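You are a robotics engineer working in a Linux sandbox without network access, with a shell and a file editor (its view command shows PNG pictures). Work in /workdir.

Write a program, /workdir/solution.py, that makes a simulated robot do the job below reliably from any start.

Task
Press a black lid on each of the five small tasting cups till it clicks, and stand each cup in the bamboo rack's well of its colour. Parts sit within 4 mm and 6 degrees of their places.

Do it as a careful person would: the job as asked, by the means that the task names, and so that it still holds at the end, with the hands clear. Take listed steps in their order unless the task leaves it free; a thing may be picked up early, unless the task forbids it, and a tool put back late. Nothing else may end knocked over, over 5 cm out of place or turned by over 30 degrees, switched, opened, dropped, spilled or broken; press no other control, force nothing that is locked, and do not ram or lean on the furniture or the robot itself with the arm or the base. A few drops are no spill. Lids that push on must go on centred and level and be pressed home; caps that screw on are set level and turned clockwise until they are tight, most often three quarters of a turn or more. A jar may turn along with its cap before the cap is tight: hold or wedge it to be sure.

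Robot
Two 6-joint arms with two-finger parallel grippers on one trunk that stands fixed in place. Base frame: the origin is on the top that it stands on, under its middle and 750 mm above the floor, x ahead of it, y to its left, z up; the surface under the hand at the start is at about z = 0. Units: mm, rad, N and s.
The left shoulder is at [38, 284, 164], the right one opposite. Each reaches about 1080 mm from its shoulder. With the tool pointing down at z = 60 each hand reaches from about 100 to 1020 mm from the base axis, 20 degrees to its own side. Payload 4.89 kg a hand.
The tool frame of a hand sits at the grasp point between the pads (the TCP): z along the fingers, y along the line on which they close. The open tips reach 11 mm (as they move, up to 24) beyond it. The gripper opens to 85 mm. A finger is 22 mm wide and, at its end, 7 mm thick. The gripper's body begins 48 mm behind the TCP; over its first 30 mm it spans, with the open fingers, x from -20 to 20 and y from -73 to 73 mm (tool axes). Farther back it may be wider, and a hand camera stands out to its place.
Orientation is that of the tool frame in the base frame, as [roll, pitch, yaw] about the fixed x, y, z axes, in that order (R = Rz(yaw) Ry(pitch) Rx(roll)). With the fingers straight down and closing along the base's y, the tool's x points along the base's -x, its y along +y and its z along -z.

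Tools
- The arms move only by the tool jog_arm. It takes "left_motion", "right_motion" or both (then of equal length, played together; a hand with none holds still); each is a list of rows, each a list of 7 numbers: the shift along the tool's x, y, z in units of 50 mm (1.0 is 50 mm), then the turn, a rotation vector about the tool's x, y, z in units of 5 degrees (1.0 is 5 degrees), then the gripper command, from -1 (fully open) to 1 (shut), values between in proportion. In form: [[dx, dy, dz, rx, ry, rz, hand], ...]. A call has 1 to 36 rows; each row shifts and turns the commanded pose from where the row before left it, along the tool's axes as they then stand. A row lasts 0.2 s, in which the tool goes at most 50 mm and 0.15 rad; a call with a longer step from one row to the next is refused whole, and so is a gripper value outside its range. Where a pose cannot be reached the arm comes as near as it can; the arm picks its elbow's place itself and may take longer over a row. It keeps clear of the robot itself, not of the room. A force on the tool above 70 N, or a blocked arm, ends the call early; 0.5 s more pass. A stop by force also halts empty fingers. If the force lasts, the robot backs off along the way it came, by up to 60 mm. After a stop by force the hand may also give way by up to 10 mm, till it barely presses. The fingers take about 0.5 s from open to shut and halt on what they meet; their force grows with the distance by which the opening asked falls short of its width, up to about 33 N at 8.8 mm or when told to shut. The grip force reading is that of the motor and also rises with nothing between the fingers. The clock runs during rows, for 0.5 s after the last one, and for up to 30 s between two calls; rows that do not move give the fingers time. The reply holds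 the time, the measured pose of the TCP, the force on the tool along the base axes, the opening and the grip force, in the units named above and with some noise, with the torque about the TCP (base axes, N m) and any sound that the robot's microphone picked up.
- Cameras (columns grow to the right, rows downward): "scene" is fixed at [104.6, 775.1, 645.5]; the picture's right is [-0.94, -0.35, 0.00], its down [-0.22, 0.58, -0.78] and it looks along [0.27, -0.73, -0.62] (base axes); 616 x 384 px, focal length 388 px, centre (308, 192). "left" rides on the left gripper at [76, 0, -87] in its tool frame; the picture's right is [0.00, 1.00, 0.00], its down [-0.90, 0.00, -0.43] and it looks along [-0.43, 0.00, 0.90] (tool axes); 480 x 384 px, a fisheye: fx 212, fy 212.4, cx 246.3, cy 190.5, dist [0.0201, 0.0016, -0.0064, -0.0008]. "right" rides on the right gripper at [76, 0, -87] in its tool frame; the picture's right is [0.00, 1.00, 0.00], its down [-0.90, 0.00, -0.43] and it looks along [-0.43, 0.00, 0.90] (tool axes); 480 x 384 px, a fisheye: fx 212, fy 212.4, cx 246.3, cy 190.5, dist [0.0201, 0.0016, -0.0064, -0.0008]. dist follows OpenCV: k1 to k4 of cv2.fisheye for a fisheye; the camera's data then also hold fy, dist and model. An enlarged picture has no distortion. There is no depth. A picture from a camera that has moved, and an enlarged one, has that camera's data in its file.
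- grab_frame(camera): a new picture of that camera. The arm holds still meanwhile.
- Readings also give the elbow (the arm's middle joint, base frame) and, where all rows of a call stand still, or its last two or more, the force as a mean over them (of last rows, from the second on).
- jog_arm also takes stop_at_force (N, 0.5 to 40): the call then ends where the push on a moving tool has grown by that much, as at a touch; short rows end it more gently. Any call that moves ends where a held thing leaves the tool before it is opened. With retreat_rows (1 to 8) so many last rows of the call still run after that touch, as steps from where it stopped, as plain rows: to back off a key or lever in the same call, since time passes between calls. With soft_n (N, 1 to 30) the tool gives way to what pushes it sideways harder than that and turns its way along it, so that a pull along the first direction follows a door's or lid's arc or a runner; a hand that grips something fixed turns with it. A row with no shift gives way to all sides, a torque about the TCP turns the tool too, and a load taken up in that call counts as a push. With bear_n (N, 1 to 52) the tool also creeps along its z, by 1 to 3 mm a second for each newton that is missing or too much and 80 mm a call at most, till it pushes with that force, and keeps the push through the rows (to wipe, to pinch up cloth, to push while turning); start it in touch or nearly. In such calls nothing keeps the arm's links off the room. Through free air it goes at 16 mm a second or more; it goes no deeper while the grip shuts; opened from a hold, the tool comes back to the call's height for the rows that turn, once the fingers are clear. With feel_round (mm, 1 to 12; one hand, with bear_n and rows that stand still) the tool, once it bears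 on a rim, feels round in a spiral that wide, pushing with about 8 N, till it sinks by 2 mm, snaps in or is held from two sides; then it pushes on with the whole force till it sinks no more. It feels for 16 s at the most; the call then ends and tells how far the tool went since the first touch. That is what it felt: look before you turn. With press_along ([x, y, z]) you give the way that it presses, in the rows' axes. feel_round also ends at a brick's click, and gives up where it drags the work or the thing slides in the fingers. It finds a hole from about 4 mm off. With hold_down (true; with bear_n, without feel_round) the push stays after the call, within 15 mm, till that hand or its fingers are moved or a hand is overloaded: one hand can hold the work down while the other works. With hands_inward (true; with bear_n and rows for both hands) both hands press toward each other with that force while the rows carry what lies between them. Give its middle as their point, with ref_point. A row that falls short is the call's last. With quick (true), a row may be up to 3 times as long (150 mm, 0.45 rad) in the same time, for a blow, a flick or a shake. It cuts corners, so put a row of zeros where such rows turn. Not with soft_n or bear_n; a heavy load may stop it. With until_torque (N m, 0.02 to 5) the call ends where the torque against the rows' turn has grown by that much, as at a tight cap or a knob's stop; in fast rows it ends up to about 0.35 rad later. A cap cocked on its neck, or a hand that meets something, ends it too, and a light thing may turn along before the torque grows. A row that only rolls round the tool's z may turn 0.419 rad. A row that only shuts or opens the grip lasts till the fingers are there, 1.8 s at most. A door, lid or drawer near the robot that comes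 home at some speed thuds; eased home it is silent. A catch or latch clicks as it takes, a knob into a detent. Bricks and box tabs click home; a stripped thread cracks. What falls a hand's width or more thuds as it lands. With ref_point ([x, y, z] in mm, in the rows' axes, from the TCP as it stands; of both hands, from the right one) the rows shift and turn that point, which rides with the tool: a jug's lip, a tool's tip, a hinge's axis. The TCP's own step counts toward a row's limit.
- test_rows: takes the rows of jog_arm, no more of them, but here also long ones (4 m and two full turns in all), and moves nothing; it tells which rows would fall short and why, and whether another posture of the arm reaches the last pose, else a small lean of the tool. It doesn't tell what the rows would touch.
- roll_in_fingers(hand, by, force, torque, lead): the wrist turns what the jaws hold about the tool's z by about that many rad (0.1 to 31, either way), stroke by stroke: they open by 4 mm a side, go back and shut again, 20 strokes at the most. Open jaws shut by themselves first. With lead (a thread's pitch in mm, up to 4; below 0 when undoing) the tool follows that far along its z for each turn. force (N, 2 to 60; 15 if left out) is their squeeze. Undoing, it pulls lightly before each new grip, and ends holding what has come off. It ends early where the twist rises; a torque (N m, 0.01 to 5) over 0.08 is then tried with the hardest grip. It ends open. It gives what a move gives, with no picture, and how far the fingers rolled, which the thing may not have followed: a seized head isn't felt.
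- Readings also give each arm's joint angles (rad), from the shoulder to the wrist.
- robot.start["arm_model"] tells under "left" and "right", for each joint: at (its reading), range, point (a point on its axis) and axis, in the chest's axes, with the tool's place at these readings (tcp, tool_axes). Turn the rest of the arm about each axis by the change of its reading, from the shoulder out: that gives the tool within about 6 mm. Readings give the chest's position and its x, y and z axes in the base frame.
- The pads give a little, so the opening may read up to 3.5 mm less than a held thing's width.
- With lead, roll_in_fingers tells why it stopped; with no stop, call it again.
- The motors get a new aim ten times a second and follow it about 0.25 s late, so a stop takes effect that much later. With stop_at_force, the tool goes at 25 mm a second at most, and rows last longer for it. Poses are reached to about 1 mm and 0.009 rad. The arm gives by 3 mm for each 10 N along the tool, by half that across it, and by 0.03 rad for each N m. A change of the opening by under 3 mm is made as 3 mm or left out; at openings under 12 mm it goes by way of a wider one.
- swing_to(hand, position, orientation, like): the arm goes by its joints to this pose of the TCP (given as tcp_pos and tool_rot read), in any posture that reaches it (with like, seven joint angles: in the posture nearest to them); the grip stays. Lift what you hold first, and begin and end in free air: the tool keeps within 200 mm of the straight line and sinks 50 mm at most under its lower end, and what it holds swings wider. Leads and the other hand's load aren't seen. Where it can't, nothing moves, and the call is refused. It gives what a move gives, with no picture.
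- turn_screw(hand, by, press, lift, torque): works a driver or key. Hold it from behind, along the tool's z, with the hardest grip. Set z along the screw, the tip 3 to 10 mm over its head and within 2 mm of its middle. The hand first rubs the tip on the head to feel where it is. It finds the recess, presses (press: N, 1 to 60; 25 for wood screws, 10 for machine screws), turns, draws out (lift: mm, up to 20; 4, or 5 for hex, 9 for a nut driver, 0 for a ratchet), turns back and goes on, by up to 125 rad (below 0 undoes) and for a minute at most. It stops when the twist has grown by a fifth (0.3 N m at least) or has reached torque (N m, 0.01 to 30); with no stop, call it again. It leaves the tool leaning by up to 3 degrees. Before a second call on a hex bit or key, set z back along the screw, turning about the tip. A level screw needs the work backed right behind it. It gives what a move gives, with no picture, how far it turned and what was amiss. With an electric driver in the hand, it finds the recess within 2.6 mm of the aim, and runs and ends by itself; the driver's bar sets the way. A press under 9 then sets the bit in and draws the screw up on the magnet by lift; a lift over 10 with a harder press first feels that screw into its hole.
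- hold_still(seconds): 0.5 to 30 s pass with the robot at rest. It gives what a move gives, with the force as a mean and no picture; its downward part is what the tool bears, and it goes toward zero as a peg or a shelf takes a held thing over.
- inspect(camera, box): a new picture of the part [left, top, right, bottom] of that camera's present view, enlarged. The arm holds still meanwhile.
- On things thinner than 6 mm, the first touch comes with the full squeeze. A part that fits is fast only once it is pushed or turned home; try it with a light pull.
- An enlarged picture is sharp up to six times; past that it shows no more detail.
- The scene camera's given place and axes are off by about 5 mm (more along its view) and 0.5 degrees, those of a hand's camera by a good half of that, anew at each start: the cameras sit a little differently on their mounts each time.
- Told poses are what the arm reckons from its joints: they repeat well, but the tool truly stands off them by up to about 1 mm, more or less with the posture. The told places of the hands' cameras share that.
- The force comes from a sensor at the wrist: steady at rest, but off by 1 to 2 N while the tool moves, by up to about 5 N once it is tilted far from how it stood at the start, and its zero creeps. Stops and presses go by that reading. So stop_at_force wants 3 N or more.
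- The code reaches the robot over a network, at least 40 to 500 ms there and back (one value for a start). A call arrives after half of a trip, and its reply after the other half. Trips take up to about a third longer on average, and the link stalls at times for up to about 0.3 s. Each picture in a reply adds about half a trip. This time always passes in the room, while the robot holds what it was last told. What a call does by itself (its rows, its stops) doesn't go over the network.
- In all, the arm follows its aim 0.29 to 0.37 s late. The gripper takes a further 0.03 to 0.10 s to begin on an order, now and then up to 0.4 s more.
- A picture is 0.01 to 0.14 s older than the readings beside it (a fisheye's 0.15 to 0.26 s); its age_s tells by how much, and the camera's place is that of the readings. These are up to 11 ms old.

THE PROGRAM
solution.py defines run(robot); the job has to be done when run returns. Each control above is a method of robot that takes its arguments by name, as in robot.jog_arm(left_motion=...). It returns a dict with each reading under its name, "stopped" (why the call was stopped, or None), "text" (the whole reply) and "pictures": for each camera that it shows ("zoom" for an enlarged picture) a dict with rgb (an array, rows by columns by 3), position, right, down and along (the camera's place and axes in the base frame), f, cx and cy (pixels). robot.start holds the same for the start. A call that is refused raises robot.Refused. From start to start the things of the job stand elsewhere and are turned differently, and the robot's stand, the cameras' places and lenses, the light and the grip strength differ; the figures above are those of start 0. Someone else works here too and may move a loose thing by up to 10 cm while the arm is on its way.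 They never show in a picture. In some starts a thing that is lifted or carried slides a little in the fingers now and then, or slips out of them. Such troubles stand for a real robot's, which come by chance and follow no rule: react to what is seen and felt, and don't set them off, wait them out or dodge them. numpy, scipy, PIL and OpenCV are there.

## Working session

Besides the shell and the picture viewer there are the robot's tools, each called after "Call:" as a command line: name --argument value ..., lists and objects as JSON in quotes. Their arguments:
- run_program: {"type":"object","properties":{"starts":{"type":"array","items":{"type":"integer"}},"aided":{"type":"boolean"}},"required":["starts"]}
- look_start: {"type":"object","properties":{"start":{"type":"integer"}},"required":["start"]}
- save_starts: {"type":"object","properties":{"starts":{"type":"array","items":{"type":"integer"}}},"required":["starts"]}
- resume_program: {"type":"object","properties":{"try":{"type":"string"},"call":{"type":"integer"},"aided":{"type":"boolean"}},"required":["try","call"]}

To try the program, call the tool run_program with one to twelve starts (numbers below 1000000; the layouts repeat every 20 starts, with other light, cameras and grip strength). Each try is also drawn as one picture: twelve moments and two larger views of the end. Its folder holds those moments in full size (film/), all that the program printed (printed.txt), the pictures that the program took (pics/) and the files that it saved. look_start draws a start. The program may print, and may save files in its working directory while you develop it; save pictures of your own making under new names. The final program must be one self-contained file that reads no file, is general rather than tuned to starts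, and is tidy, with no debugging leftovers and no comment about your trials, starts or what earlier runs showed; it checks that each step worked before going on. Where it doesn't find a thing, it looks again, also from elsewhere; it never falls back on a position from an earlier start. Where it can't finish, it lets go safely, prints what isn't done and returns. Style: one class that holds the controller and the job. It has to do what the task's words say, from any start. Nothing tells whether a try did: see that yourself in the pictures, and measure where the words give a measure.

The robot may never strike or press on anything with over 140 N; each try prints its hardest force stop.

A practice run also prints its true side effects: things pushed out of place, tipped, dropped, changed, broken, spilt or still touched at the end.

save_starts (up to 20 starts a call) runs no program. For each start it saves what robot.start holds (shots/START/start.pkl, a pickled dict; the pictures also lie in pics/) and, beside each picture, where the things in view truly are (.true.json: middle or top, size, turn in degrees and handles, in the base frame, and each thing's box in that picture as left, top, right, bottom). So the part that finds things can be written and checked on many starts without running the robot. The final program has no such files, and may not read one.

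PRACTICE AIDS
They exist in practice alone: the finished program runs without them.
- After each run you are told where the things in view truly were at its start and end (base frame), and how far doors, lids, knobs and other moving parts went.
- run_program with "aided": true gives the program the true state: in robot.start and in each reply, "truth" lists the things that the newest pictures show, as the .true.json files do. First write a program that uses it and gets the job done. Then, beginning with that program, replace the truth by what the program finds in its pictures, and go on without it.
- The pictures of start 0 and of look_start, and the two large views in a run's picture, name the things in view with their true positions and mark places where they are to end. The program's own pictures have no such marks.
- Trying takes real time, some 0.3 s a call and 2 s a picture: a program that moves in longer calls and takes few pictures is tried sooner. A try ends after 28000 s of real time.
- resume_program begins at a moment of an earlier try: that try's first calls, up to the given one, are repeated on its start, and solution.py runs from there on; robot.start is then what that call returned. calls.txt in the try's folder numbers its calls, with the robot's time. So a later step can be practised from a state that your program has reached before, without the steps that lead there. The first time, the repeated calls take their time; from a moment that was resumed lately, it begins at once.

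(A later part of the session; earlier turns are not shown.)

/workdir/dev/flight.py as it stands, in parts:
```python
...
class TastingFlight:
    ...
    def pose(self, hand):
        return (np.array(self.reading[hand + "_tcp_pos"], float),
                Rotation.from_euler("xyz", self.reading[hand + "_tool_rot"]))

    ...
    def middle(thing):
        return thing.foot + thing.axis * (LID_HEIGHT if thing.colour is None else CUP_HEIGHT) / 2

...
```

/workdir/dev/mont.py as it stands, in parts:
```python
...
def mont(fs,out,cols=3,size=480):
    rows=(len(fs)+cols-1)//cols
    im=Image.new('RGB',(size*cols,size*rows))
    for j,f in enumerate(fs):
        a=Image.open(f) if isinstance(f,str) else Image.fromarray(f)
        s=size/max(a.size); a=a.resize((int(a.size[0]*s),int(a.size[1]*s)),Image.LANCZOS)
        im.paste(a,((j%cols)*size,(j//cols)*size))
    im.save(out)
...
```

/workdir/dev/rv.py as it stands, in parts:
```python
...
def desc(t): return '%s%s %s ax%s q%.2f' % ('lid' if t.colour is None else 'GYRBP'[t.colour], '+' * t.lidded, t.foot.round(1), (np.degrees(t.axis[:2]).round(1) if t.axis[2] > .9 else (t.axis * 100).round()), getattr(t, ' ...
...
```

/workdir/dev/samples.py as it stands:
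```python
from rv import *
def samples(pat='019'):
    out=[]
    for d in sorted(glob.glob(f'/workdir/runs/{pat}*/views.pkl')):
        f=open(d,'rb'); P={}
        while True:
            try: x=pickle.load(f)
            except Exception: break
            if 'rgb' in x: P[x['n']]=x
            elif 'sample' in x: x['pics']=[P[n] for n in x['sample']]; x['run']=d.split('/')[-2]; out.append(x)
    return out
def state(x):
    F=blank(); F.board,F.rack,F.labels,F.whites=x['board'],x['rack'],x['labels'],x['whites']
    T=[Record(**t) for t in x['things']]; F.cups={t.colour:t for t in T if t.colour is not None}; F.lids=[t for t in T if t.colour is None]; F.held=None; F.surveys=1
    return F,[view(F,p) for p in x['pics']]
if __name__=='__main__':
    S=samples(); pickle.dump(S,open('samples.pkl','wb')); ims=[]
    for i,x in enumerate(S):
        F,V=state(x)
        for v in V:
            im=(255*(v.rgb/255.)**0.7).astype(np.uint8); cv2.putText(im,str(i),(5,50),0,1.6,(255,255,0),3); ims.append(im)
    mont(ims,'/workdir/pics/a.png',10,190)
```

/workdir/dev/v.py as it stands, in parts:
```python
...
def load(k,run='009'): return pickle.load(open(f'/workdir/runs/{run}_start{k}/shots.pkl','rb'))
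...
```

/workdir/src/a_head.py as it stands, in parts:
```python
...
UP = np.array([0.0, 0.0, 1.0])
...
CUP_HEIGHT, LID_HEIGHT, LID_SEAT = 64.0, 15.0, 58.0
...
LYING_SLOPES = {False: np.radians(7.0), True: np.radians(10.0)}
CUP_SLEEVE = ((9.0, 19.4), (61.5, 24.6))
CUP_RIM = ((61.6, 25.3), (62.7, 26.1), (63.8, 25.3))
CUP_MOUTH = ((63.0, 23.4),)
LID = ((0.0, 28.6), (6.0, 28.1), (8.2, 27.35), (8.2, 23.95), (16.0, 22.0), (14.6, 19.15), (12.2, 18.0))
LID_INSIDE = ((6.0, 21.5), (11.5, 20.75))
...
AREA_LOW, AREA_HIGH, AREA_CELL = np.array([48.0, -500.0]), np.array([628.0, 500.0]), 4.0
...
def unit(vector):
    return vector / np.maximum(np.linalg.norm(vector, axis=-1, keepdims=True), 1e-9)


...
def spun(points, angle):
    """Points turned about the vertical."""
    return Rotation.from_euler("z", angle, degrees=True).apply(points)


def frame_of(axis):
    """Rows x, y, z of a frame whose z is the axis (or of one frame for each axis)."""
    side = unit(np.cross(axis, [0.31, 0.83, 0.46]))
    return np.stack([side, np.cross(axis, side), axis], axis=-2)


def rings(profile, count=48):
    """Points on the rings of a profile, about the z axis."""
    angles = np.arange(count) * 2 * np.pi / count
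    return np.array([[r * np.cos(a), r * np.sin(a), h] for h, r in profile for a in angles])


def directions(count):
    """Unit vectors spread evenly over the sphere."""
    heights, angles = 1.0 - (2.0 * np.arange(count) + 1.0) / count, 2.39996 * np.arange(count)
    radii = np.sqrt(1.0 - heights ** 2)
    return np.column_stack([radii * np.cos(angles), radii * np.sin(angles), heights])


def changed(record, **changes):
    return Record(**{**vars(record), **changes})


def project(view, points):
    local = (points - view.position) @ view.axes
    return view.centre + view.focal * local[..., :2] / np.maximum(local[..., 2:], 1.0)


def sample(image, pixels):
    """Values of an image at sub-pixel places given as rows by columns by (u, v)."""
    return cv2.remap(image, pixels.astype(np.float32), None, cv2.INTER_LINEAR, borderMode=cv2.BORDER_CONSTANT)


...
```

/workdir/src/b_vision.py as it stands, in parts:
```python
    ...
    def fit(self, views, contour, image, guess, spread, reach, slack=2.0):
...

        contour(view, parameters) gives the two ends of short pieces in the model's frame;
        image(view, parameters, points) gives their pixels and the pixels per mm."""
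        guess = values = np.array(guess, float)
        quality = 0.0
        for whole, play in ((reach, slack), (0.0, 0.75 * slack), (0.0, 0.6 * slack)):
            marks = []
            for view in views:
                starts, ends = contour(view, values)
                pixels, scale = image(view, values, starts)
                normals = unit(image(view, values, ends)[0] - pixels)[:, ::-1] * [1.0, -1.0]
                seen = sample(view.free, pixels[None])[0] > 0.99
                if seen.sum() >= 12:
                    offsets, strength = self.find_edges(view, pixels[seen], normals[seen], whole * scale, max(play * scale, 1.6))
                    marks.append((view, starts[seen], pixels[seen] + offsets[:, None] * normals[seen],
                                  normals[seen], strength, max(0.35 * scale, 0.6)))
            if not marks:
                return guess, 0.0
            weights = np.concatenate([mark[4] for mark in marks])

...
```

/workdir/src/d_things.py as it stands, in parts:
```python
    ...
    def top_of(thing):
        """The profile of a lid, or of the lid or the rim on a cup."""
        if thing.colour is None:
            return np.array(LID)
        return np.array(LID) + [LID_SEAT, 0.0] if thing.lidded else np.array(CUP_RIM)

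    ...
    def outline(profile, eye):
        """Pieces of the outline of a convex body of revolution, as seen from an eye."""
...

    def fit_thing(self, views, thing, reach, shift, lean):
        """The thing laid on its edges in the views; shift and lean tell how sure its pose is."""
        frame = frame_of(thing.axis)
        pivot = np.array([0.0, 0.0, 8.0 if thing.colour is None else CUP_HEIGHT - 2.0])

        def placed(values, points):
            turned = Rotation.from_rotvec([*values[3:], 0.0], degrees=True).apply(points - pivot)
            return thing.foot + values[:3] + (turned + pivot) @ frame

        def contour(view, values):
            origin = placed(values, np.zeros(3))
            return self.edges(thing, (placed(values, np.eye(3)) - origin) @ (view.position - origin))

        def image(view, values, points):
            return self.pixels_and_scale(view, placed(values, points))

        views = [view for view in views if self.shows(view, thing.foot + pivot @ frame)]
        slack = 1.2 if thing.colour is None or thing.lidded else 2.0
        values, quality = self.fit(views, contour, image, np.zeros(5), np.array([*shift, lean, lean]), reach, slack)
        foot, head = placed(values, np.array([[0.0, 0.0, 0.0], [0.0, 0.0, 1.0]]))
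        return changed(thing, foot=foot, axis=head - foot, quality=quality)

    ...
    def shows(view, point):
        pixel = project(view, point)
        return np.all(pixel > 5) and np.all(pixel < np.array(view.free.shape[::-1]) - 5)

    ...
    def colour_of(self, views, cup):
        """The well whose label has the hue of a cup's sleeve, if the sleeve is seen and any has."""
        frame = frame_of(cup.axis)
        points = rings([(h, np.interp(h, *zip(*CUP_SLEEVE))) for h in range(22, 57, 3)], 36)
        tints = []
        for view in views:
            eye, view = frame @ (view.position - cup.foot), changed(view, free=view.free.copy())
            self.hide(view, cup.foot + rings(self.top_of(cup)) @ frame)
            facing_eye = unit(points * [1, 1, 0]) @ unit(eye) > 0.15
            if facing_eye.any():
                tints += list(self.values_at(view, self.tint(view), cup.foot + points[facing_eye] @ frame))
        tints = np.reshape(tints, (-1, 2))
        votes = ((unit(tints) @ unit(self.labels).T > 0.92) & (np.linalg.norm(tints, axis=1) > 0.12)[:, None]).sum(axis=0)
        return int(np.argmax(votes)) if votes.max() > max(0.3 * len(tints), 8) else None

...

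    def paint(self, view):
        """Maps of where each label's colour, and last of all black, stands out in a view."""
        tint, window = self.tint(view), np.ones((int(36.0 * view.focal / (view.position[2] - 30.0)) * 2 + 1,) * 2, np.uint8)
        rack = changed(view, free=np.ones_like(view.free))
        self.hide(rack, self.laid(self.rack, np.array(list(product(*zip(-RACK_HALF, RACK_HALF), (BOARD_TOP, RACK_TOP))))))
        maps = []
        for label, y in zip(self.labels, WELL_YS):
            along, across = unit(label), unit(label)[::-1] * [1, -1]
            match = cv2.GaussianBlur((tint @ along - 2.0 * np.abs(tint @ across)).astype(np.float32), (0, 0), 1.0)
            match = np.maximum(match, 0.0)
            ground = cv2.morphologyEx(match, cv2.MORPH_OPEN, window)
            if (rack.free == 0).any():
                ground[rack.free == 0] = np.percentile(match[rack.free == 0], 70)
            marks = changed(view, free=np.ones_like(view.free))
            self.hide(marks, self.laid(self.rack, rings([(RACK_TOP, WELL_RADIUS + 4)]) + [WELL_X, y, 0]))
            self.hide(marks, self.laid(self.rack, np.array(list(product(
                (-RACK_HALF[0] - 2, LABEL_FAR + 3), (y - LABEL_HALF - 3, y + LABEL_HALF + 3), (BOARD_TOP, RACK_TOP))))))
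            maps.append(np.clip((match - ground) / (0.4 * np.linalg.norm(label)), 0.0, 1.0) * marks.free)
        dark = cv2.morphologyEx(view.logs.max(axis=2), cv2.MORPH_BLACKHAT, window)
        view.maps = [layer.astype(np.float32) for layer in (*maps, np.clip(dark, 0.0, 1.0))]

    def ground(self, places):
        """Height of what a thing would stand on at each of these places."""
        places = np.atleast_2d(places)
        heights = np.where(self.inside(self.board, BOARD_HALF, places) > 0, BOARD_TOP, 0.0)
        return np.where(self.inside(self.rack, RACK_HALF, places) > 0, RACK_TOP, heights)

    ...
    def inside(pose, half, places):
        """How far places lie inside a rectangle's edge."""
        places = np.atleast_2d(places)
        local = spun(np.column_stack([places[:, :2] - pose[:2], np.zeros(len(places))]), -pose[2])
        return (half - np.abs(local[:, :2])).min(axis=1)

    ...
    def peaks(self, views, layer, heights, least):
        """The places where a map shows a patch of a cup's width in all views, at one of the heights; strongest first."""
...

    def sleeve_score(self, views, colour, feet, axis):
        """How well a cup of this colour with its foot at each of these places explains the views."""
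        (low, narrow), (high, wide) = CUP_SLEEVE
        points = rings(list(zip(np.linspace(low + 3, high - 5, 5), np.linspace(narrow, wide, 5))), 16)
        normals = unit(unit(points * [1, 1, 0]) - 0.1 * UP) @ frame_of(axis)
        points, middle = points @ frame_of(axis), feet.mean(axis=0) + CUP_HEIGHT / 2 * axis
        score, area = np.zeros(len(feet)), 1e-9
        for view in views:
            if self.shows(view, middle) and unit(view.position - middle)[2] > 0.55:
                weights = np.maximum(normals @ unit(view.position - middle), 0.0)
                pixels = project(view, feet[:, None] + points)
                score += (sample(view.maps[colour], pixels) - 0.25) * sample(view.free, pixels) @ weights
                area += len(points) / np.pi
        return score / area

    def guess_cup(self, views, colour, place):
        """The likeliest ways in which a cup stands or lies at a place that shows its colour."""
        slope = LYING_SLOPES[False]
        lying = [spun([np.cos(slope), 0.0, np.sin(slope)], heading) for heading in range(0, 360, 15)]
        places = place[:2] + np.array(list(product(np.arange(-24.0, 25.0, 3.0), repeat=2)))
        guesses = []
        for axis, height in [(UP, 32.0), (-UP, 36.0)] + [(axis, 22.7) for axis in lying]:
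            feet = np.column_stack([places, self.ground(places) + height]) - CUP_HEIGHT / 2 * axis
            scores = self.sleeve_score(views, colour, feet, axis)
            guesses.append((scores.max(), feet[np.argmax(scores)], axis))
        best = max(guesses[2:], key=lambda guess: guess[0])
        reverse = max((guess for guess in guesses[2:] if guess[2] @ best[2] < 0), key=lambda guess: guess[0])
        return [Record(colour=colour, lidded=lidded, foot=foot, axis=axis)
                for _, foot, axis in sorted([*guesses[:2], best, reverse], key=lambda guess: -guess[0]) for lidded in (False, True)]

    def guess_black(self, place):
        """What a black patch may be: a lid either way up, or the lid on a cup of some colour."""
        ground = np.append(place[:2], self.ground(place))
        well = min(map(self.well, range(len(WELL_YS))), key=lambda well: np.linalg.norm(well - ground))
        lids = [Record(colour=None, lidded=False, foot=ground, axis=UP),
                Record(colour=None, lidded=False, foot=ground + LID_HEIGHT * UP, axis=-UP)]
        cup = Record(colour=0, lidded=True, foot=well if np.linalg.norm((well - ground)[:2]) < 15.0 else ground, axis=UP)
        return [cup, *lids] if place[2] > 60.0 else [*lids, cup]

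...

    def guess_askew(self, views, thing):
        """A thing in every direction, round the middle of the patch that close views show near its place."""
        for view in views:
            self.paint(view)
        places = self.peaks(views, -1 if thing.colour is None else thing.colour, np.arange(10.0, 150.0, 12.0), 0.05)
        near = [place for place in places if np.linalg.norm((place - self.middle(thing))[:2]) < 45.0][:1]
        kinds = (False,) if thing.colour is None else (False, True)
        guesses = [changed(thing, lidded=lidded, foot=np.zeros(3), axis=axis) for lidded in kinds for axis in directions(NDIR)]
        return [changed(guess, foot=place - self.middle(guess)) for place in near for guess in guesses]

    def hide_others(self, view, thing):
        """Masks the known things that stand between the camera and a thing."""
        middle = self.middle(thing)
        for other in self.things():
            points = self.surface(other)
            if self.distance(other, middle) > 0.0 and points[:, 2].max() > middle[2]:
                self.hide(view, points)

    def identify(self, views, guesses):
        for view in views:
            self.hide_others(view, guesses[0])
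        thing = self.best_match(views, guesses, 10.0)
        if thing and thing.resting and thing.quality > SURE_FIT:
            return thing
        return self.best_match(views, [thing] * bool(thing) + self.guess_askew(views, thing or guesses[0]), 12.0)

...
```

```bash
cd /workdir; python3 - <<'E'
p='src/b_vision.py'; s=open(p).read()
s=s.replace('''                starts, ends = contour(view, values)
                pixels''','''                starts, ends = contour(view, values)
                if len(starts) < 12:
                    continue
                pixels''')
open(p,'w').write(s)
p='src/d_things.py'; s=open(p).read()
s=s.replace('''    def paint(self, view):
        """Maps of where each label's colour, and last of all black, stands out in a view."""
        tint, window = self.tint(view), np.ones((int(36.0 * view.focal / (view.position[2] - 30.0)) * 2 + 1,) * 2, np.uint8)
''','''    def paint(self, view, size):
        """Maps of where each label's colour, and last of all black, stands out in patches under a size in pixels."""
        tint, window = self.tint(view), np.ones((size, size), np.uint8)
''')
s=s.replace('''        for view in views:
            self.paint(view)
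        known''','''        for view in views:
            self.paint(view, 81)
        known''')
a=s.index('    def guess_cup'); b=s.index('    def guess_black')
s=s[:a]+'''    def place_cup(self, views, colour, middles, axis):
        """A cup along an axis, at the one of these places for its middle where it explains the views best."""
        feet = middles - CUP_HEIGHT / 2 * axis
        scores = self.sleeve_score(views, colour, feet, axis)
        return Record(colour=colour, lidded=False, foot=feet[np.argmax(scores)], axis=axis, score=scores.max())

    @staticmethod
    def lidded_or_not(cups):
        return [changed(cup, lidded=lidded) for cup in sorted(cups, key=lambda cup: -cup.score) for lidded in (False, True)]

    def guess_cup(self, views, colour, place):
        """The likeliest ways in which a cup stands or lies at a place that shows its colour."""
        slope = LYING_SLOPES[False]
        places = place[:2] + np.array(list(product(np.arange(-24.0, 25.0, 3.0), repeat=2)))
        places = np.column_stack([places, self.ground(places)])
        standing = [self.place_cup(views, colour, places + height * UP, axis) for axis, height in ((UP, 32.0), (-UP, 36.0))]
        lying = [self.place_cup(views, colour, places + 22.7 * UP, spun([np.cos(slope), 0.0, np.sin(slope)], heading))
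                 for heading in range(0, 360, 15)]
        best = max(lying, key=lambda cup: cup.score)
        reverse = max((cup for cup in lying if cup.axis @ best.axis < 0), key=lambda cup: cup.score)
        return self.lidded_or_not([*standing, best, reverse])

'''+s[b:]
a=s.index('    def guess_askew'); b=s.index('    def hide_others')
s=s[:a]+'''    def guess_askew(self, views, thing):
        """Guesses in every direction for a thing that close views show near its place, as after a fall."""
        for view in views:
            self.paint(view, 241)
        places = self.peaks(views, -1 if thing.colour is None else thing.colour, np.arange(10.0, 120.0, 12.0), 0.05)
        near = [place for place in places if np.linalg.norm((place - self.middle(thing))[:2]) < 45.0]
        if not near:
            return []
        if thing.colour is None:
            return [changed(thing, foot=near[0] - LID_HEIGHT / 2 * axis, axis=axis) for axis in directions(80)]
        middles = np.array(list(product(*(near[0][:2, None] + np.arange(-18.0, 19.0, 6.0)), range(24, 115, 10))))
        return self.lidded_or_not([self.place_cup(views, thing.colour, middles, axis) for axis in directions(NDIR)])[:NTOP]

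'''+s[b:]
open(p,'w').write(s)
E
cd dev; cat > t20.py <<'E'
from samples import *
import time
flight.NDIR=int(sys.argv[1]); flight.NTOP=int(sys.argv[2]); flight.AREA_HIGH[0]=700
S=pickle.load(open('samples.pkl','rb')); ims=[]
for i,x in enumerate(S):
    if len(sys.argv)>3 and i not in eval(sys.argv[3]): continue
    F,V=state(x); th=Record(**x['thing']); g=x['guess']; t0=time.time()
    G=F.guess_black(g*[1,1,0]+[0,0,18]) if th.colour is None else [changed(th,foot=g-32*UP,axis=UP)]
    t=F.identify(V,G); c=np.array(x['truth']['centre']); dt=time.time()-t0
    ga=F.guess_askew(V,G[0])
    print(i,x['truth']['name'][:3],int(th.lidded),x['truth']['tilt'],'|',ga and ((F.middle(ga[0])-c).round(),round(np.degrees(np.arccos(ga[0].axis[2])))),t and (desc(t)[:2],'%.2f'%t.quality,(F.middle(t)-c).round(1),round(np.degrees(np.arccos(t.axis[2]))),t.resting),'%.1fs'%dt)
    if len(sys.argv)>4:
        if not t and ga: t=max([F.fit_thing(V,q,12,(8,8,5),8) for q in ga],key=lambda t:t.quality); print('   best',desc(t),(F.middle(t)-c).round(1))
        for v in V: ims.append(outline(F,v,t,(0,255,0)) if t else v.rgb)
if ims: mont(ims,'/workdir/pics/a.png',4,450)
E
python3 t20.py 120 40 '[3,4,5,7,10,11,12,13,14,18,19,20,21,22,23,24,25,26,27,28]'
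```

```text
3 gre 0 87 | (array([ 2.,  1., -1.]), 94) ('G ', '0.72', array([ 0.8,  0.5, -0.1]), 88, False) 4.7s
4 red 1 80 | (array([ 1.,  0., -2.]), 90) None 4.8s
5 yel 0 52 | (array([  4.,  10., -13.]), 122) ('Y ', '0.76', array([ 1. ,  1.5, -1. ]), 51, False) 4.6s
7 pur 1 30 | (array([ 2.,  0., -2.]), 25) None 4.5s
10 yel 1 0 | (array([  8.,  -3., -55.]), 80) ('Y+', '0.58', array([-0.5,  0.4, -0.5]), 1, False) 4.5s
11 red 1 75 | (array([ 16.,  -3., -15.]), 104) None 4.7s
12 gre 0 83 | (array([ 1.,  2., -9.]), 90) ('G ', '0.48', array([17.4,  1.8,  1.5]), 61, False) 4.5s
13 pur 0 83 | (array([-3., -9.,  0.]), 109) ('P ', '0.50', array([ 0.8,  1.9, -5.6]), 87, False) 4.4s
14 sma 0 114 | (array([ 20.,  -7., -28.]), 9) ('li', '0.62', array([ 0.8, -1.6, -2.9]), 113, False) 6.6s
18 yel 0 84 | (array([13., -3.,  0.]), 115) ('Y ', '0.61', array([-3.7, -0.6,  0.3]), 83, True) 4.5s
19 red 0 56 | (array([ 0.,  0., -3.]), 62) ('R ', '0.74', array([-0.2, -1. , -0.4]), 54, False) 4.4s
20 gre 1 80 | (array([-7.,  2., -2.]), 111) ('G+', '0.70', array([-0.1, -1.1, -0.2]), 80, True) 4.2s
21 sma 0 180 | (array([-3.,  0., 14.]), 9) ('li', '0.94', array([-0. , -0.6,  0.5]), 180, True) 0.6s
22 sma 0 111 | (array([  4.,   1., -17.]), 9) ('li', '0.59', array([ 1.2,  1.7, -1.5]), 111, False) 5.9s
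23 sma 0 174 | (array([1., 3., 0.]), 9) ('li', '0.70', array([ 1.3,  0.6, -1.5]), 180, True) 0.6s
24 gre 0 47 | (array([1., 1., 7.]), 39) ('G ', '0.67', array([ 0.8,  1.1, -1.3]), 51, False) 4.5s
25 red 0 84 | (array([  9.,  -8., -10.]), 96) ('R ', '0.65', array([ 0.8, -0.1,  0.3]), 83, True) 4.3s
26 blu 0 83 | (array([-3., -1.,  0.]), 82) ('B ', '0.63', array([-0. , -0.8,  0.3]), 83, True) 4.5s
27 yel 1 140 | (array([-1., -2., -7.]), 141) ('Y+', '0.54', array([-0.2, -0.7,  0.1]), 142, False) 4.4s
28 pur 1 140 | (array([-2., -1.,  1.]), 141) ('P+', '0.59', array([ 1.1, -0.4,  0. ]), 144, False) 4.5s
```

```bash
cd /workdir/dev; python3 t20.py 120 40 '[4,7,11,12,13,18]' show
```

```text
4 red 1 80 | (array([ 1.,  0., -2.]), 90) None 4.8s
   best R [395.8  92.4  35. ] ax[-22. -96.  19.] q0.35 [17.9 -2.2  5.1]
7 pur 1 30 | (array([ 2.,  0., -2.]), 25) None 4.8s
   best P [467.4  25.7  32.6] ax[ 21.2 -12.2] q0.39 [ 3.2 -1.1  5.5]
11 red 1 75 | (array([ 16.,  -3., -15.]), 104) None 5.0s
   best R [421.2 -79.8  68.7] ax[ 84. -34. -42.] q0.29 [-1.9  2.3 -3.8]
12 gre 0 83 | (array([ 1.,  2., -9.]), 90) ('G ', '0.48', array([17.4,  1.8,  1.5]), 61, False) 4.9s
13 pur 0 83 | (array([-3., -9.,  0.]), 109) ('P ', '0.50', array([ 0.8,  1.9, -5.6]), 87, False) 4.9s
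18 yel 0 84 | (array([13., -3.,  0.]), 115) ('Y ', '0.61', array([-3.7, -0.6,  0.3]), 83, True) 4.8s
```

View /workdir/pics/a.png

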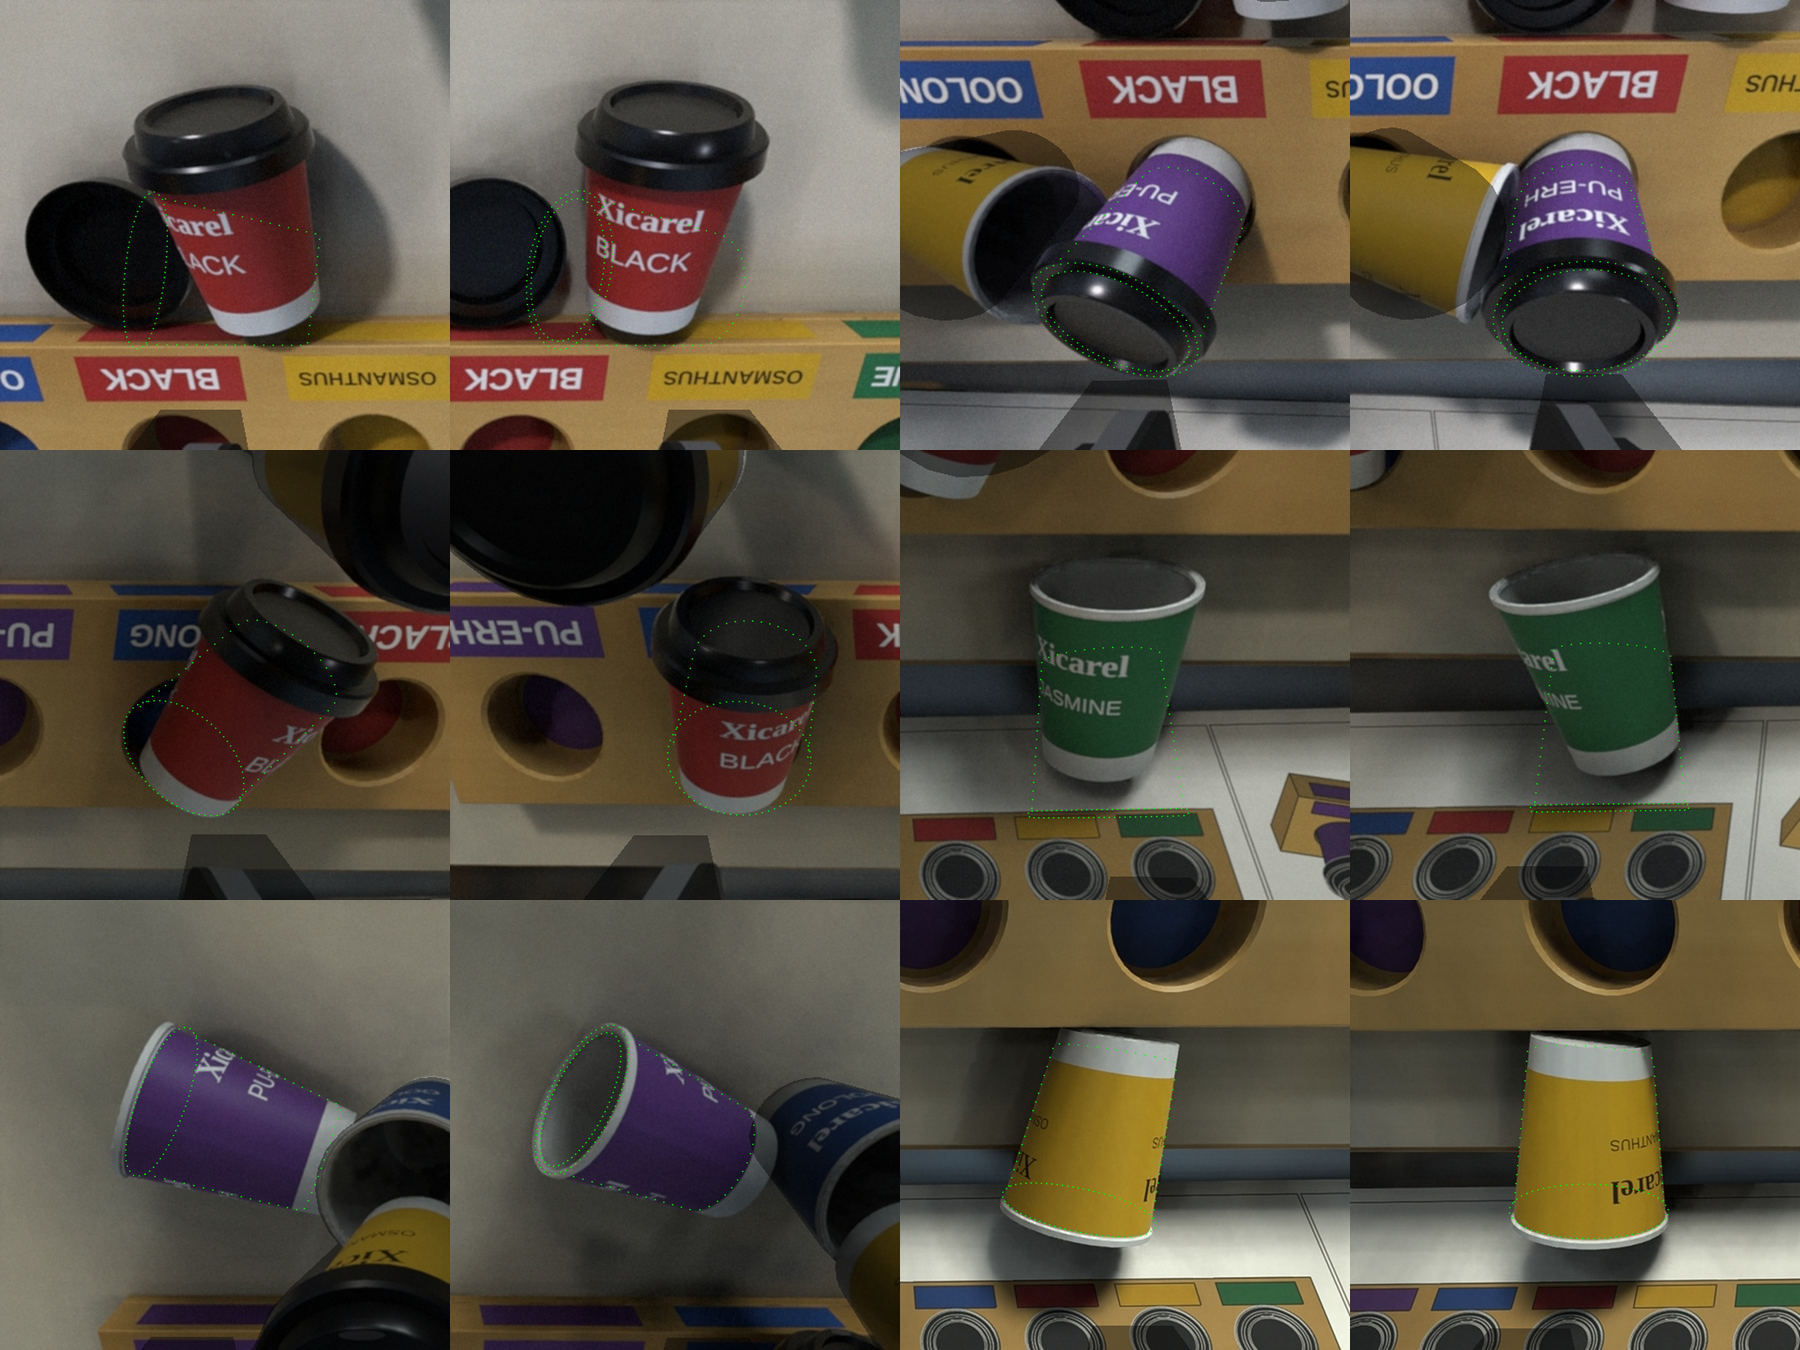

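```bash
cd /workdir; python3 - <<'E'
p='src/d_things.py'; s=open(p).read()
a=s.index('    @staticmethod\n    def lid_edges'); b=s.index('    def fit_thing')
s=s[:a]+'''    @staticmethod
    def arcs(points):
        """Short pieces of the rings through these points."""
        return np.array([points, points + unit(np.cross(UP, points))])

    @staticmethod
    def rays(points, eye):
        """Heights and radii of places on the way from each point to an eye."""
        places = points[:, None] + unit(eye - points)[:, None] * np.geomspace(0.7, 50.0, 12)[:, None]
        return places[..., 2], np.linalg.norm(places[..., :2], axis=2)

    @staticmethod
    def radius_at(height, points, eye):
        """How far from the axis the line from each point to an eye crosses a height."""
        share = (height - points[:, 2]) / (eye[2] - points[:, 2])
        return np.linalg.norm((points + (eye - points) * share[:, None])[:, :2], axis=1)

    def lid_edges(self, eye, loose):
        """Pieces of a lid's rings that its own shell does not hide from an eye; a loose lid may show its inside."""
        points = rings(LID, 48)
        heights, radii = self.rays(points, eye)
        points = points[~((heights < np.interp(radii, *np.array(LID)[::-1].T[::-1]) - 0.3) & (radii < LID[0][1])).any(axis=1)]
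        if loose and eye[2] < 0.0:
            inner = rings(LID_INSIDE, 48)
            shown = (self.radius_at(0.0, inner, eye) < LID[0][1] - 2.0) & (unit(inner * [1, 1, 0]) @ unit(eye) < -0.1)
            points = np.vstack([points[points[:, 2] > 0.0][::2], rings(LID[:1], 96), inner[shown]])
        return self.arcs(points)

    @staticmethod
    def outline(profile, eye):
        """Pieces of the outline of a convex body of revolution, as seen from an eye."""
        points = rings(profile, 72)
        local = (points - eye) @ frame_of(unit(points.mean(axis=0) - eye)).T
        flat = (1000.0 * local[:, :2] / local[:, 2:]).astype(np.float32)
        order = cv2.convexHull(flat, returnPoints=False).ravel()
        order = np.append(order, order[0])
        length = np.append(0.0, np.cumsum(np.linalg.norm(np.diff(flat[order], axis=0), axis=1)))
        along = (np.arange(64) + 0.5) / 64
        first, middle, second = (np.column_stack([np.interp((along + lead) * length[-1], length, column)
                                                  for column in points[order].T]) for lead in (-0.007, 0.0, 0.007))
        return np.array([middle, middle + second - first])

    def edges(self, thing, eye):
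        """The pieces of edges that a thing shows to an eye, in its own frame."""
        if thing.colour is None:
            return self.lid_edges(eye, True)
        if thing.lidded:
            pieces = [self.lid_edges(eye - LID_SEAT * UP, False) + LID_SEAT * UP]
        else:
            rim = self.outline(CUP_RIM, eye)
            heights, radii = self.rays(rim[0], eye)
            pieces = [rim[:, ~((heights < CUP_SLEEVE[1][0]) & (radii < CUP_MOUTH[0][1])).any(axis=1)]]
            pieces += [self.outline(CUP_MOUTH, eye)] * int(unit(eye - CUP_HEIGHT * UP)[2] > 0.3)
        height, radius = max(self.top_of(thing), key=lambda ring: ring[1])
        sides, hem = self.outline(CUP_SLEEVE, eye), rings(CUP_SLEEVE[:1], 40)
        sides = sides[:, (sides[0, :, 2] > CUP_SLEEVE[0][0] + 0.5) & (sides[0, :, 2] < height - 2.0)]
        hem = hem[((unit(hem * [1, 1, 0]) - 0.1 * UP) * unit(eye - hem)).sum(axis=1) > 0.0]
        sleeve = np.concatenate([sides, self.arcs(hem)], axis=1)
        shown = (self.radius_at(height, sleeve[0], eye) > radius + 1.0) | (eye[2] < height)
        return np.concatenate([*pieces, sleeve[:, shown]], axis=1)

'''+s[b:]
open(p,'w').write(s)
E
cd dev; python3 t20.py 80 160 '[3,4,5,7,10,11,12,13,18,19,20,24,25,26,27,28]' > /tmp/a1 & cd /workdir/dev; sleep 2; python3 t20.py 160 100 '[3,4,5,7,10,11,12,13,18,19,20,24,25,26,27,28]' > /tmp/a2; wait; cat /tmp/a1 /tmp/a2 | cut -d'|' -f1,2 | sed 's/array//g'
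```

```text
3 gre 0 87 | (([ 2.,  1., -1.]), 95) ('G ', '0.63', ([-0.3,  0.7, -0.7]), 83, True) 22.9s
4 red 1 80 | (([ 1.,  0., -2.]), 88) None 23.7s
5 yel 0 52 | (([  4.,   4., -13.]), 59) ('Y ', '0.48', ([ 3.4, -1.4, -8.2]), 60, False) 22.7s
7 pur 1 30 | (([  2.,  -6., -12.]), 42) ('P+', '0.57', ([ 0.3, -0.3, -0. ]), 30, False) 22.4s
10 yel 1 0 | (([  8.,  -3., -55.]), 73) ('Y+', '0.52', ([ 0.9, -1.3,  0.3]), 4, False) 20.5s
11 red 1 75 | (([ 22.,  -9., -25.]), 110) ('R+', '0.53', ([-0.4,  0.4, -1.2]), 74, False) 24.4s
12 gre 0 83 | (([ 1.,  2., -9.]), 88) None 23.8s
13 pur 0 83 | (([  3.,   3., -10.]), 104) ('P ', '0.60', ([-0.6,  1.9,  0.2]), 83, True) 22.3s
18 yel 0 84 | (([ 1., -3.,  0.]), 82) ('Y ', '0.73', ([-3.4, -0.6,  0.3]), 83, True) 22.9s
19 red 0 56 | (([ 0.,  0., -3.]), 66) ('R ', '0.66', ([ 0.9,  1. , -5.5]), 59, False) 23.0s
20 gre 1 80 | (([ 11.,  -4., -12.]), 102) None 21.2s
24 gre 0 47 | (([ 1.,  1., -3.]), 49) ('G ', '0.62', ([ 0.9,  0.7, -0.6]), 45, False) 12.9s
25 red 0 84 | (([ 15.,  -2., -10.]), 110) ('R ', '0.66', ([ 1.9, -1. ,  0.3]), 83, True) 11.1s
26 blu 0 83 | (([ 9., -1.,  0.]), 128) ('B ', '0.72', ([-0. , -0.2,  0.3]), 83, True) 12.6s
27 yel 1 140 | (([-1., -2.,  3.]), 144) ('Y ', '0.62', ([ 3.3, -1.1,  3.5]), 139, False) 11.9s
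28 pur 1 140 | (([-2., -1.,  1.]), 144) ('P+', '0.64', ([ 1.5,  0. , -1.4]), 143, False) 11.9s
3 gre 0 87 | (([ 2.,  1., -1.]), 94) ('G ', '0.69', ([0.8, 0.4, 0. ]), 88, False) 16.4s
4 red 1 80 | (([ 13.,  12., -12.]), 114) ('R+', '0.48', ([-0. , -1.1, -0.2]), 80, True) 13.9s
5 yel 0 52 | (([  4.,   4., -13.]), 60) ('Y ', '0.75', ([ 0.9,  1.5, -1. ]), 51, False) 14.5s
7 pur 1 30 | (([ 2.,  0., -2.]), 34) None 16.1s
10 yel 1 0 | (([ 14., -15., -55.]), 50) ('Y+', '0.58', ([-1.7,  0. , -0.8]), 1, False) 13.8s
11 red 1 75 | (([ 22.,  -9., -25.]), 111) ('R+', '0.55', ([-0.2,  0.5, -0.2]), 75, False) 15.3s
12 gre 0 83 | (([ 1.,  2., -9.]), 85) None 16.1s
13 pur 0 83 | (([-3., -3.,  0.]), 77) ('P ', '0.64', ([-1.3,  0.8,  0.3]), 83, True) 17.2s
18 yel 0 84 | (([ 1., -3.,  0.]), 82) ('Y ', '0.71', ([-3.4, -0.6,  0.3]), 83, True) 14.5s
19 red 0 56 | (([ 0.,  0., -3.]), 64) ('R ', '0.70', ([ 0.4,  0.7, -3.4]), 55, False) 15.7s
20 gre 1 80 | (([ 5., -4., -2.]), 103) ('G+', '0.75', ([ 0.3, -1.4, -0.2]), 80, True) 14.9s
24 gre 0 47 | (([ 1.,  1., -3.]), 55) ('G ', '0.68', ([0.7, 0.7, 0.6]), 50, False) 14.3s
25 red 0 84 | (([  9.,  -2., -10.]), 103) ('R ', '0.65', ([ 2. , -0.8,  0.3]), 83, True) 14.4s
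26 blu 0 83 | (([ 3., -1.,  0.]), 94) ('B ', '0.68', ([ 0.9, -0.7, -1.3]), 89, False) 16.2s
27 yel 1 140 | (([-1., -2., -7.]), 139) ('Y+', '0.59', ([-0.1, -0.8, -0.1]), 143, False) 13.8s
28 pur 1 140 | (([-8., -1., -9.]), 55) ('P+', '0.65', ([ 1.4, -0. , -0.9]), 143, False) 14.1s
```

```bash
cd /workdir; cat dev/t14.py; python3 - <<'E'
p='src/a_head.py'; s=open(p).read()
a=s.index('def directions'); b=s.index('def changed')
s=s[:a]+'''def shell(profile):
    """Points on the surface that a profile sweeps, and their outward normals, each as long as its area."""
    points = rings(profile, 16).reshape(len(profile), 16, 3)
    middles = (points[1:] + points[:-1]) / 2
    return middles.reshape(-1, 3), np.cross(np.cross(UP, middles), points[1:] - points[:-1]).reshape(-1, 3)


'''+s[b:]
open(p,'w').write(s)
p='src/d_things.py'; s=open(p).read()
a=s.index('    def sleeve_score'); b=s.index('    def guess_black')
s=s[:a]+'''    @staticmethod
    def overlap(views, colour, middles, axes, least):
        """How well a cup's sleeve, or else a lid, in each of these poses covers what the maps show of its colour."""
        if colour is None:
            points, normals = shell([(-7.5, 0.0), (-7.5, 14.0), (-7.5, 22.0), (-7.5, 28.6), (0.0, 27.5), (7.5, 22.0), (7.5, 13.0), (7.5, 0.0)])
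        else:
            points, normals = shell(np.linspace(*CUP_SLEEVE, 6) - [CUP_HEIGHT / 2, 0.0])
        points, normals = middles[:, None] + points @ frame_of(axes), normals @ frame_of(axes)
        score = np.zeros(len(middles))
        for view in views:
            rays, pixels = view.position - points, project(view, points)
            areas = np.maximum((normals * rays).sum(axis=2), 0.0) / np.linalg.norm(rays, axis=2) ** 3
            shown = sample(view.maps[-1 if colour is None else colour], pixels) - least
            score += (shown * sample(view.free, pixels) * areas).sum(axis=1)
        return score

    def variants(self, colour, poses):
        """A lid, or a cup with and without its lid, in each pose; a pose is a middle and an axis."""
        things = [Record(colour=colour, lidded=lidded, foot=middle, axis=axis)
                  for middle, axis in poses for lidded in (False, True)[:1 + (colour is not None)]]
        return [changed(thing, foot=2.0 * thing.foot - self.middle(thing)) for thing in things]

    def guess_cup(self, views, colour, place):
        """The likeliest ways in which a cup stands or lies at a place that shows its colour."""
        views = [view for view in views if self.shows(view, place) and unit(view.position - place)[2] > 0.55]
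        slope = LYING_SLOPES[False]
        lying = [(spun([np.cos(slope), 0.0, np.sin(slope)], heading), 22.7) for heading in range(0, 360, 15)]
        places = place[:2] + np.array(list(product(np.arange(-24.0, 25.0, 3.0), repeat=2)))
        poses = []
        for axis, height in [(UP, 32.0), (-UP, 36.0), *lying]:
            middles = np.column_stack([places, self.ground(places) + height])
            scores = self.overlap(views, colour, middles, axis, 0.25)
            poses.append((scores.max(), middles[np.argmax(scores)], axis))
        best = max(poses[2:], key=lambda pose: pose[0])
        reverse = max((pose for pose in poses[2:] if pose[2] @ best[2] < 0), key=lambda pose: pose[0])
        return self.variants(colour, [pose[1:] for pose in sorted([*poses[:2], best, reverse], key=lambda pose: -pose[0])])

'''+s[b:]
a=s.index('    def guess_askew'); b=s.index('    def hide_others')
s=s[:a]+'''    def guess_askew(self, views, thing):
        """Guesses for a thing that lies anyhow near its place, as after a fall: a random search over its poses."""
        for view in views:
            self.paint(view, 241)
        place = self.middle(thing)
        middles = self.chance.uniform([*(place[:2] - 25.0), 5.0], [*(place[:2] + 25.0), 110.0], (300, 3))
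        axes, scores = unit(self.chance.normal(size=middles.shape)), np.zeros(len(middles))
        for stride in np.geomspace(10.0, 0.7, 60):
            trial = middles + self.chance.normal(0.0, stride, axes.shape), unit(axes + self.chance.normal(0.0, stride / 35.0, axes.shape))
            score = self.overlap(views, thing.colour, *trial, LEAST)
            better = score > scores
            middles[better], axes[better], scores[better] = trial[0][better], trial[1][better], score[better]
        poses = []
        for index in np.argsort(-scores):
            if scores[index] > 0.6 * scores.max() and all(axes[index] @ axis < 0.98 for _, axis in poses):
                poses.append((middles[index], axes[index]))
        return self.variants(thing.colour, poses[:NTOP])

'''+s[b:]
s=s.replace("self.guess_askew(views, thing or guesses[0]), 12.0)","self.guess_askew(views, thing or guesses[0]), 8.0)")
open(p,'w').write(s)
E
cd dev; sed -i 's/flight.NDIR=int(sys.argv\[1\])/flight.LEAST=float(sys.argv[1])/' t20.py; sed -i 's/F.held=None; F.surveys=1/F.held=None; F.surveys=1; F.chance=np.random.default_rng(0)/' samples.py;  python3 t20.py 0.45 12 | sed 's/array//g'
```

```text
from t12 import *
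# offline check of leads on recorded surveys
def surveys(P):
    ns=sorted(P); out=[]; i=0
    while i+12<=len(ns):
        if all(P[n]['f']<330 and P[n]['tool'][P[n]['hand']+'_tcp_pos'][2]>300 for n in ns[i:i+12]): out.append(ns[i:i+12]); i+=12
        else: i+=1
    return out
if __name__=='__main__':
  for run in sys.argv[1:]:
    F,P,Fs=prep(run); ms={P[n]['hand']:P[n]['mount'] for n in sorted(P)}
    for ns in surveys(P)[:3]:
        V=[view(F,P[n]) for n in ns]
        for v in V: F.mount(v,ms[v.hand]); F.paint(v)
        T={(t['name'],tuple(t['centre'])):t for n in ns for t in P[n]['truth'] if 'tasting cup' in t['name'] or 'sip lid' in t['name']}
        F.cups={}; F.lids=[]; t0=time.time(); L=list(F.leads(V,[])); out=[]
        for (nm,c),t in T.items():
            if 'lid' in nm and c[2]>70: continue
            hit=[(i,round(min(np.linalg.norm(F.middle(g)-c) for g in gs if (g.colour is None)==('lid' in nm)))) for i,gs in enumerate(L) if any((g.colour is None)==('lid' in nm) and np.linalg.norm(F.middle(g)-c)<15 for g in gs)]
            out.append(nm[:1]+str(hit).replace(' ',''))
        print(run,ns[0],len(L),' '.join(out))
0 sma 0 180 | (([-2.,  2., 21.]), 18) ('li', '0.76', ([ 0.7, -0.1,  0.5]), 180, True) 0.6s
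1 sma 0 180 | (([-2.,  1.,  2.]), 149) ('li', '0.78', ([-0.2,  1. ,  0.5]), 180, True) 0.6s
2 sma 0 142 | (([-1., -1.,  2.]), 148) ('li', '0.82', ([ 0.5, -0.1, -0.2]), 141, False) 2.7s
3 gre 0 87 | (([ 2., -2.,  4.]), 102) ('G ', '0.69', ([-0.4,  0.5, -0.7]), 83, True) 3.0s
4 red 1 80 | (([ 1., -1., -1.]), 74) None 3.1s
5 yel 0 52 | (([-0.,  2.,  2.]), 53) ('Y ', '0.75', ([ 0.9,  1.5, -1. ]), 51, False) 3.1s
6 pur 1 0 | (([-12.,  -2.,   9.]), 13) ('P+', '0.63', ([-0.3, -0.1,  0. ]), 0, True) 0.2s
7 pur 1 30 | (([-1.,  1., -2.]), 29) None 3.1s
8 sma 0 174 | (([-3.,  2.,  5.]), 168) ('li', '0.62', ([-0.9,  1.1, -1.5]), 180, True) 0.6s
9 sma 0 180 | (([-1.,  0.,  3.]), 161) ('li', '0.97', ([-0.4, -0.1,  0.5]), 180, True) 0.6s
10 yel 1 0 | (([-2.,  2., -4.]), 6) ('Y+', '0.57', ([-0.5,  0.5, -0.5]), 1, False) 1.2s
11 red 1 75 | (([-1.,  1., -3.]), 69) None 3.4s
12 gre 0 83 | (([ 3.,  2., -1.]), 92) None 3.2s
13 pur 0 83 | (([-2.,  1., -0.]), 83) ('P ', '0.63', ([-1.3,  0.7, -0.8]), 87, False) 3.2s
14 sma 0 114 | (([ 7., -5.,  6.]), 9) None 2.9s
15 sma 0 0 | (([-1.,  0., -4.]), 167) ('li', '0.81', ([-0.4, -1.1, -0.5]), 0, True) 0.6s
16 sma 0 180 | (([-2., -1.,  5.]), 165) ('li', '0.83', ([ 0.2, -0.7,  0.5]), 180, True) 0.6s
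17 blu 1 0 | (([  1.,  -0., -11.]), 5) ('B+', '0.69', ([ 0.8, -0.5,  0.3]), 1, False) 3.3s
18 yel 0 84 | (([ 0., -2.,  2.]), 84) ('Y ', '0.73', ([-3.4, -0.7,  0.3]), 83, True) 3.0s
19 red 0 56 | (([-0.,  1., -3.]), 62) ('R ', '0.73', ([-0.3, -1.1, -0.4]), 54, False) 3.2s
20 gre 1 80 | (([-2.,  0.,  2.]), 73) ('G+', '0.51', ([ 2.2, -2. , -0.9]), 72, False) 2.9s
21 sma 0 180 | (([-2., -0.,  5.]), 168) ('li', '0.94', ([-0. , -0.6,  0.5]), 180, True) 0.6s
22 sma 0 111 | (([ 2.,  2., 23.]), 124) None 2.8s
23 sma 0 174 | (([-0.,  0.,  7.]), 171) ('li', '0.70', ([ 1.3,  0.6, -1.5]), 180, True) 0.6s
24 gre 0 47 | (([ 0., -1.,  1.]), 51) ('G ', '0.61', ([ 0.8,  0.8, -0.7]), 45, False) 3.0s
25 red 0 84 | (([1., 4., 3.]), 90) ('R ', '0.63', ([ 1.1, -0.3, -2.1]), 88, False) 2.8s
26 blu 0 83 | (([-0., -0.,  5.]), 92) ('B ', '0.68', ([ 1. , -0.8, -1.6]), 89, False) 3.0s
27 yel 1 140 | (([-2., -1.,  0.]), 134) ('Y+', '0.61', ([-0.1, -0.8, -0.1]), 143, False) 3.0s
28 pur 1 140 | (([-3.,  0., -2.]), 129) ('P+', '0.65', ([ 1.4,  0.1, -1.2]), 143, False) 3.0s
```

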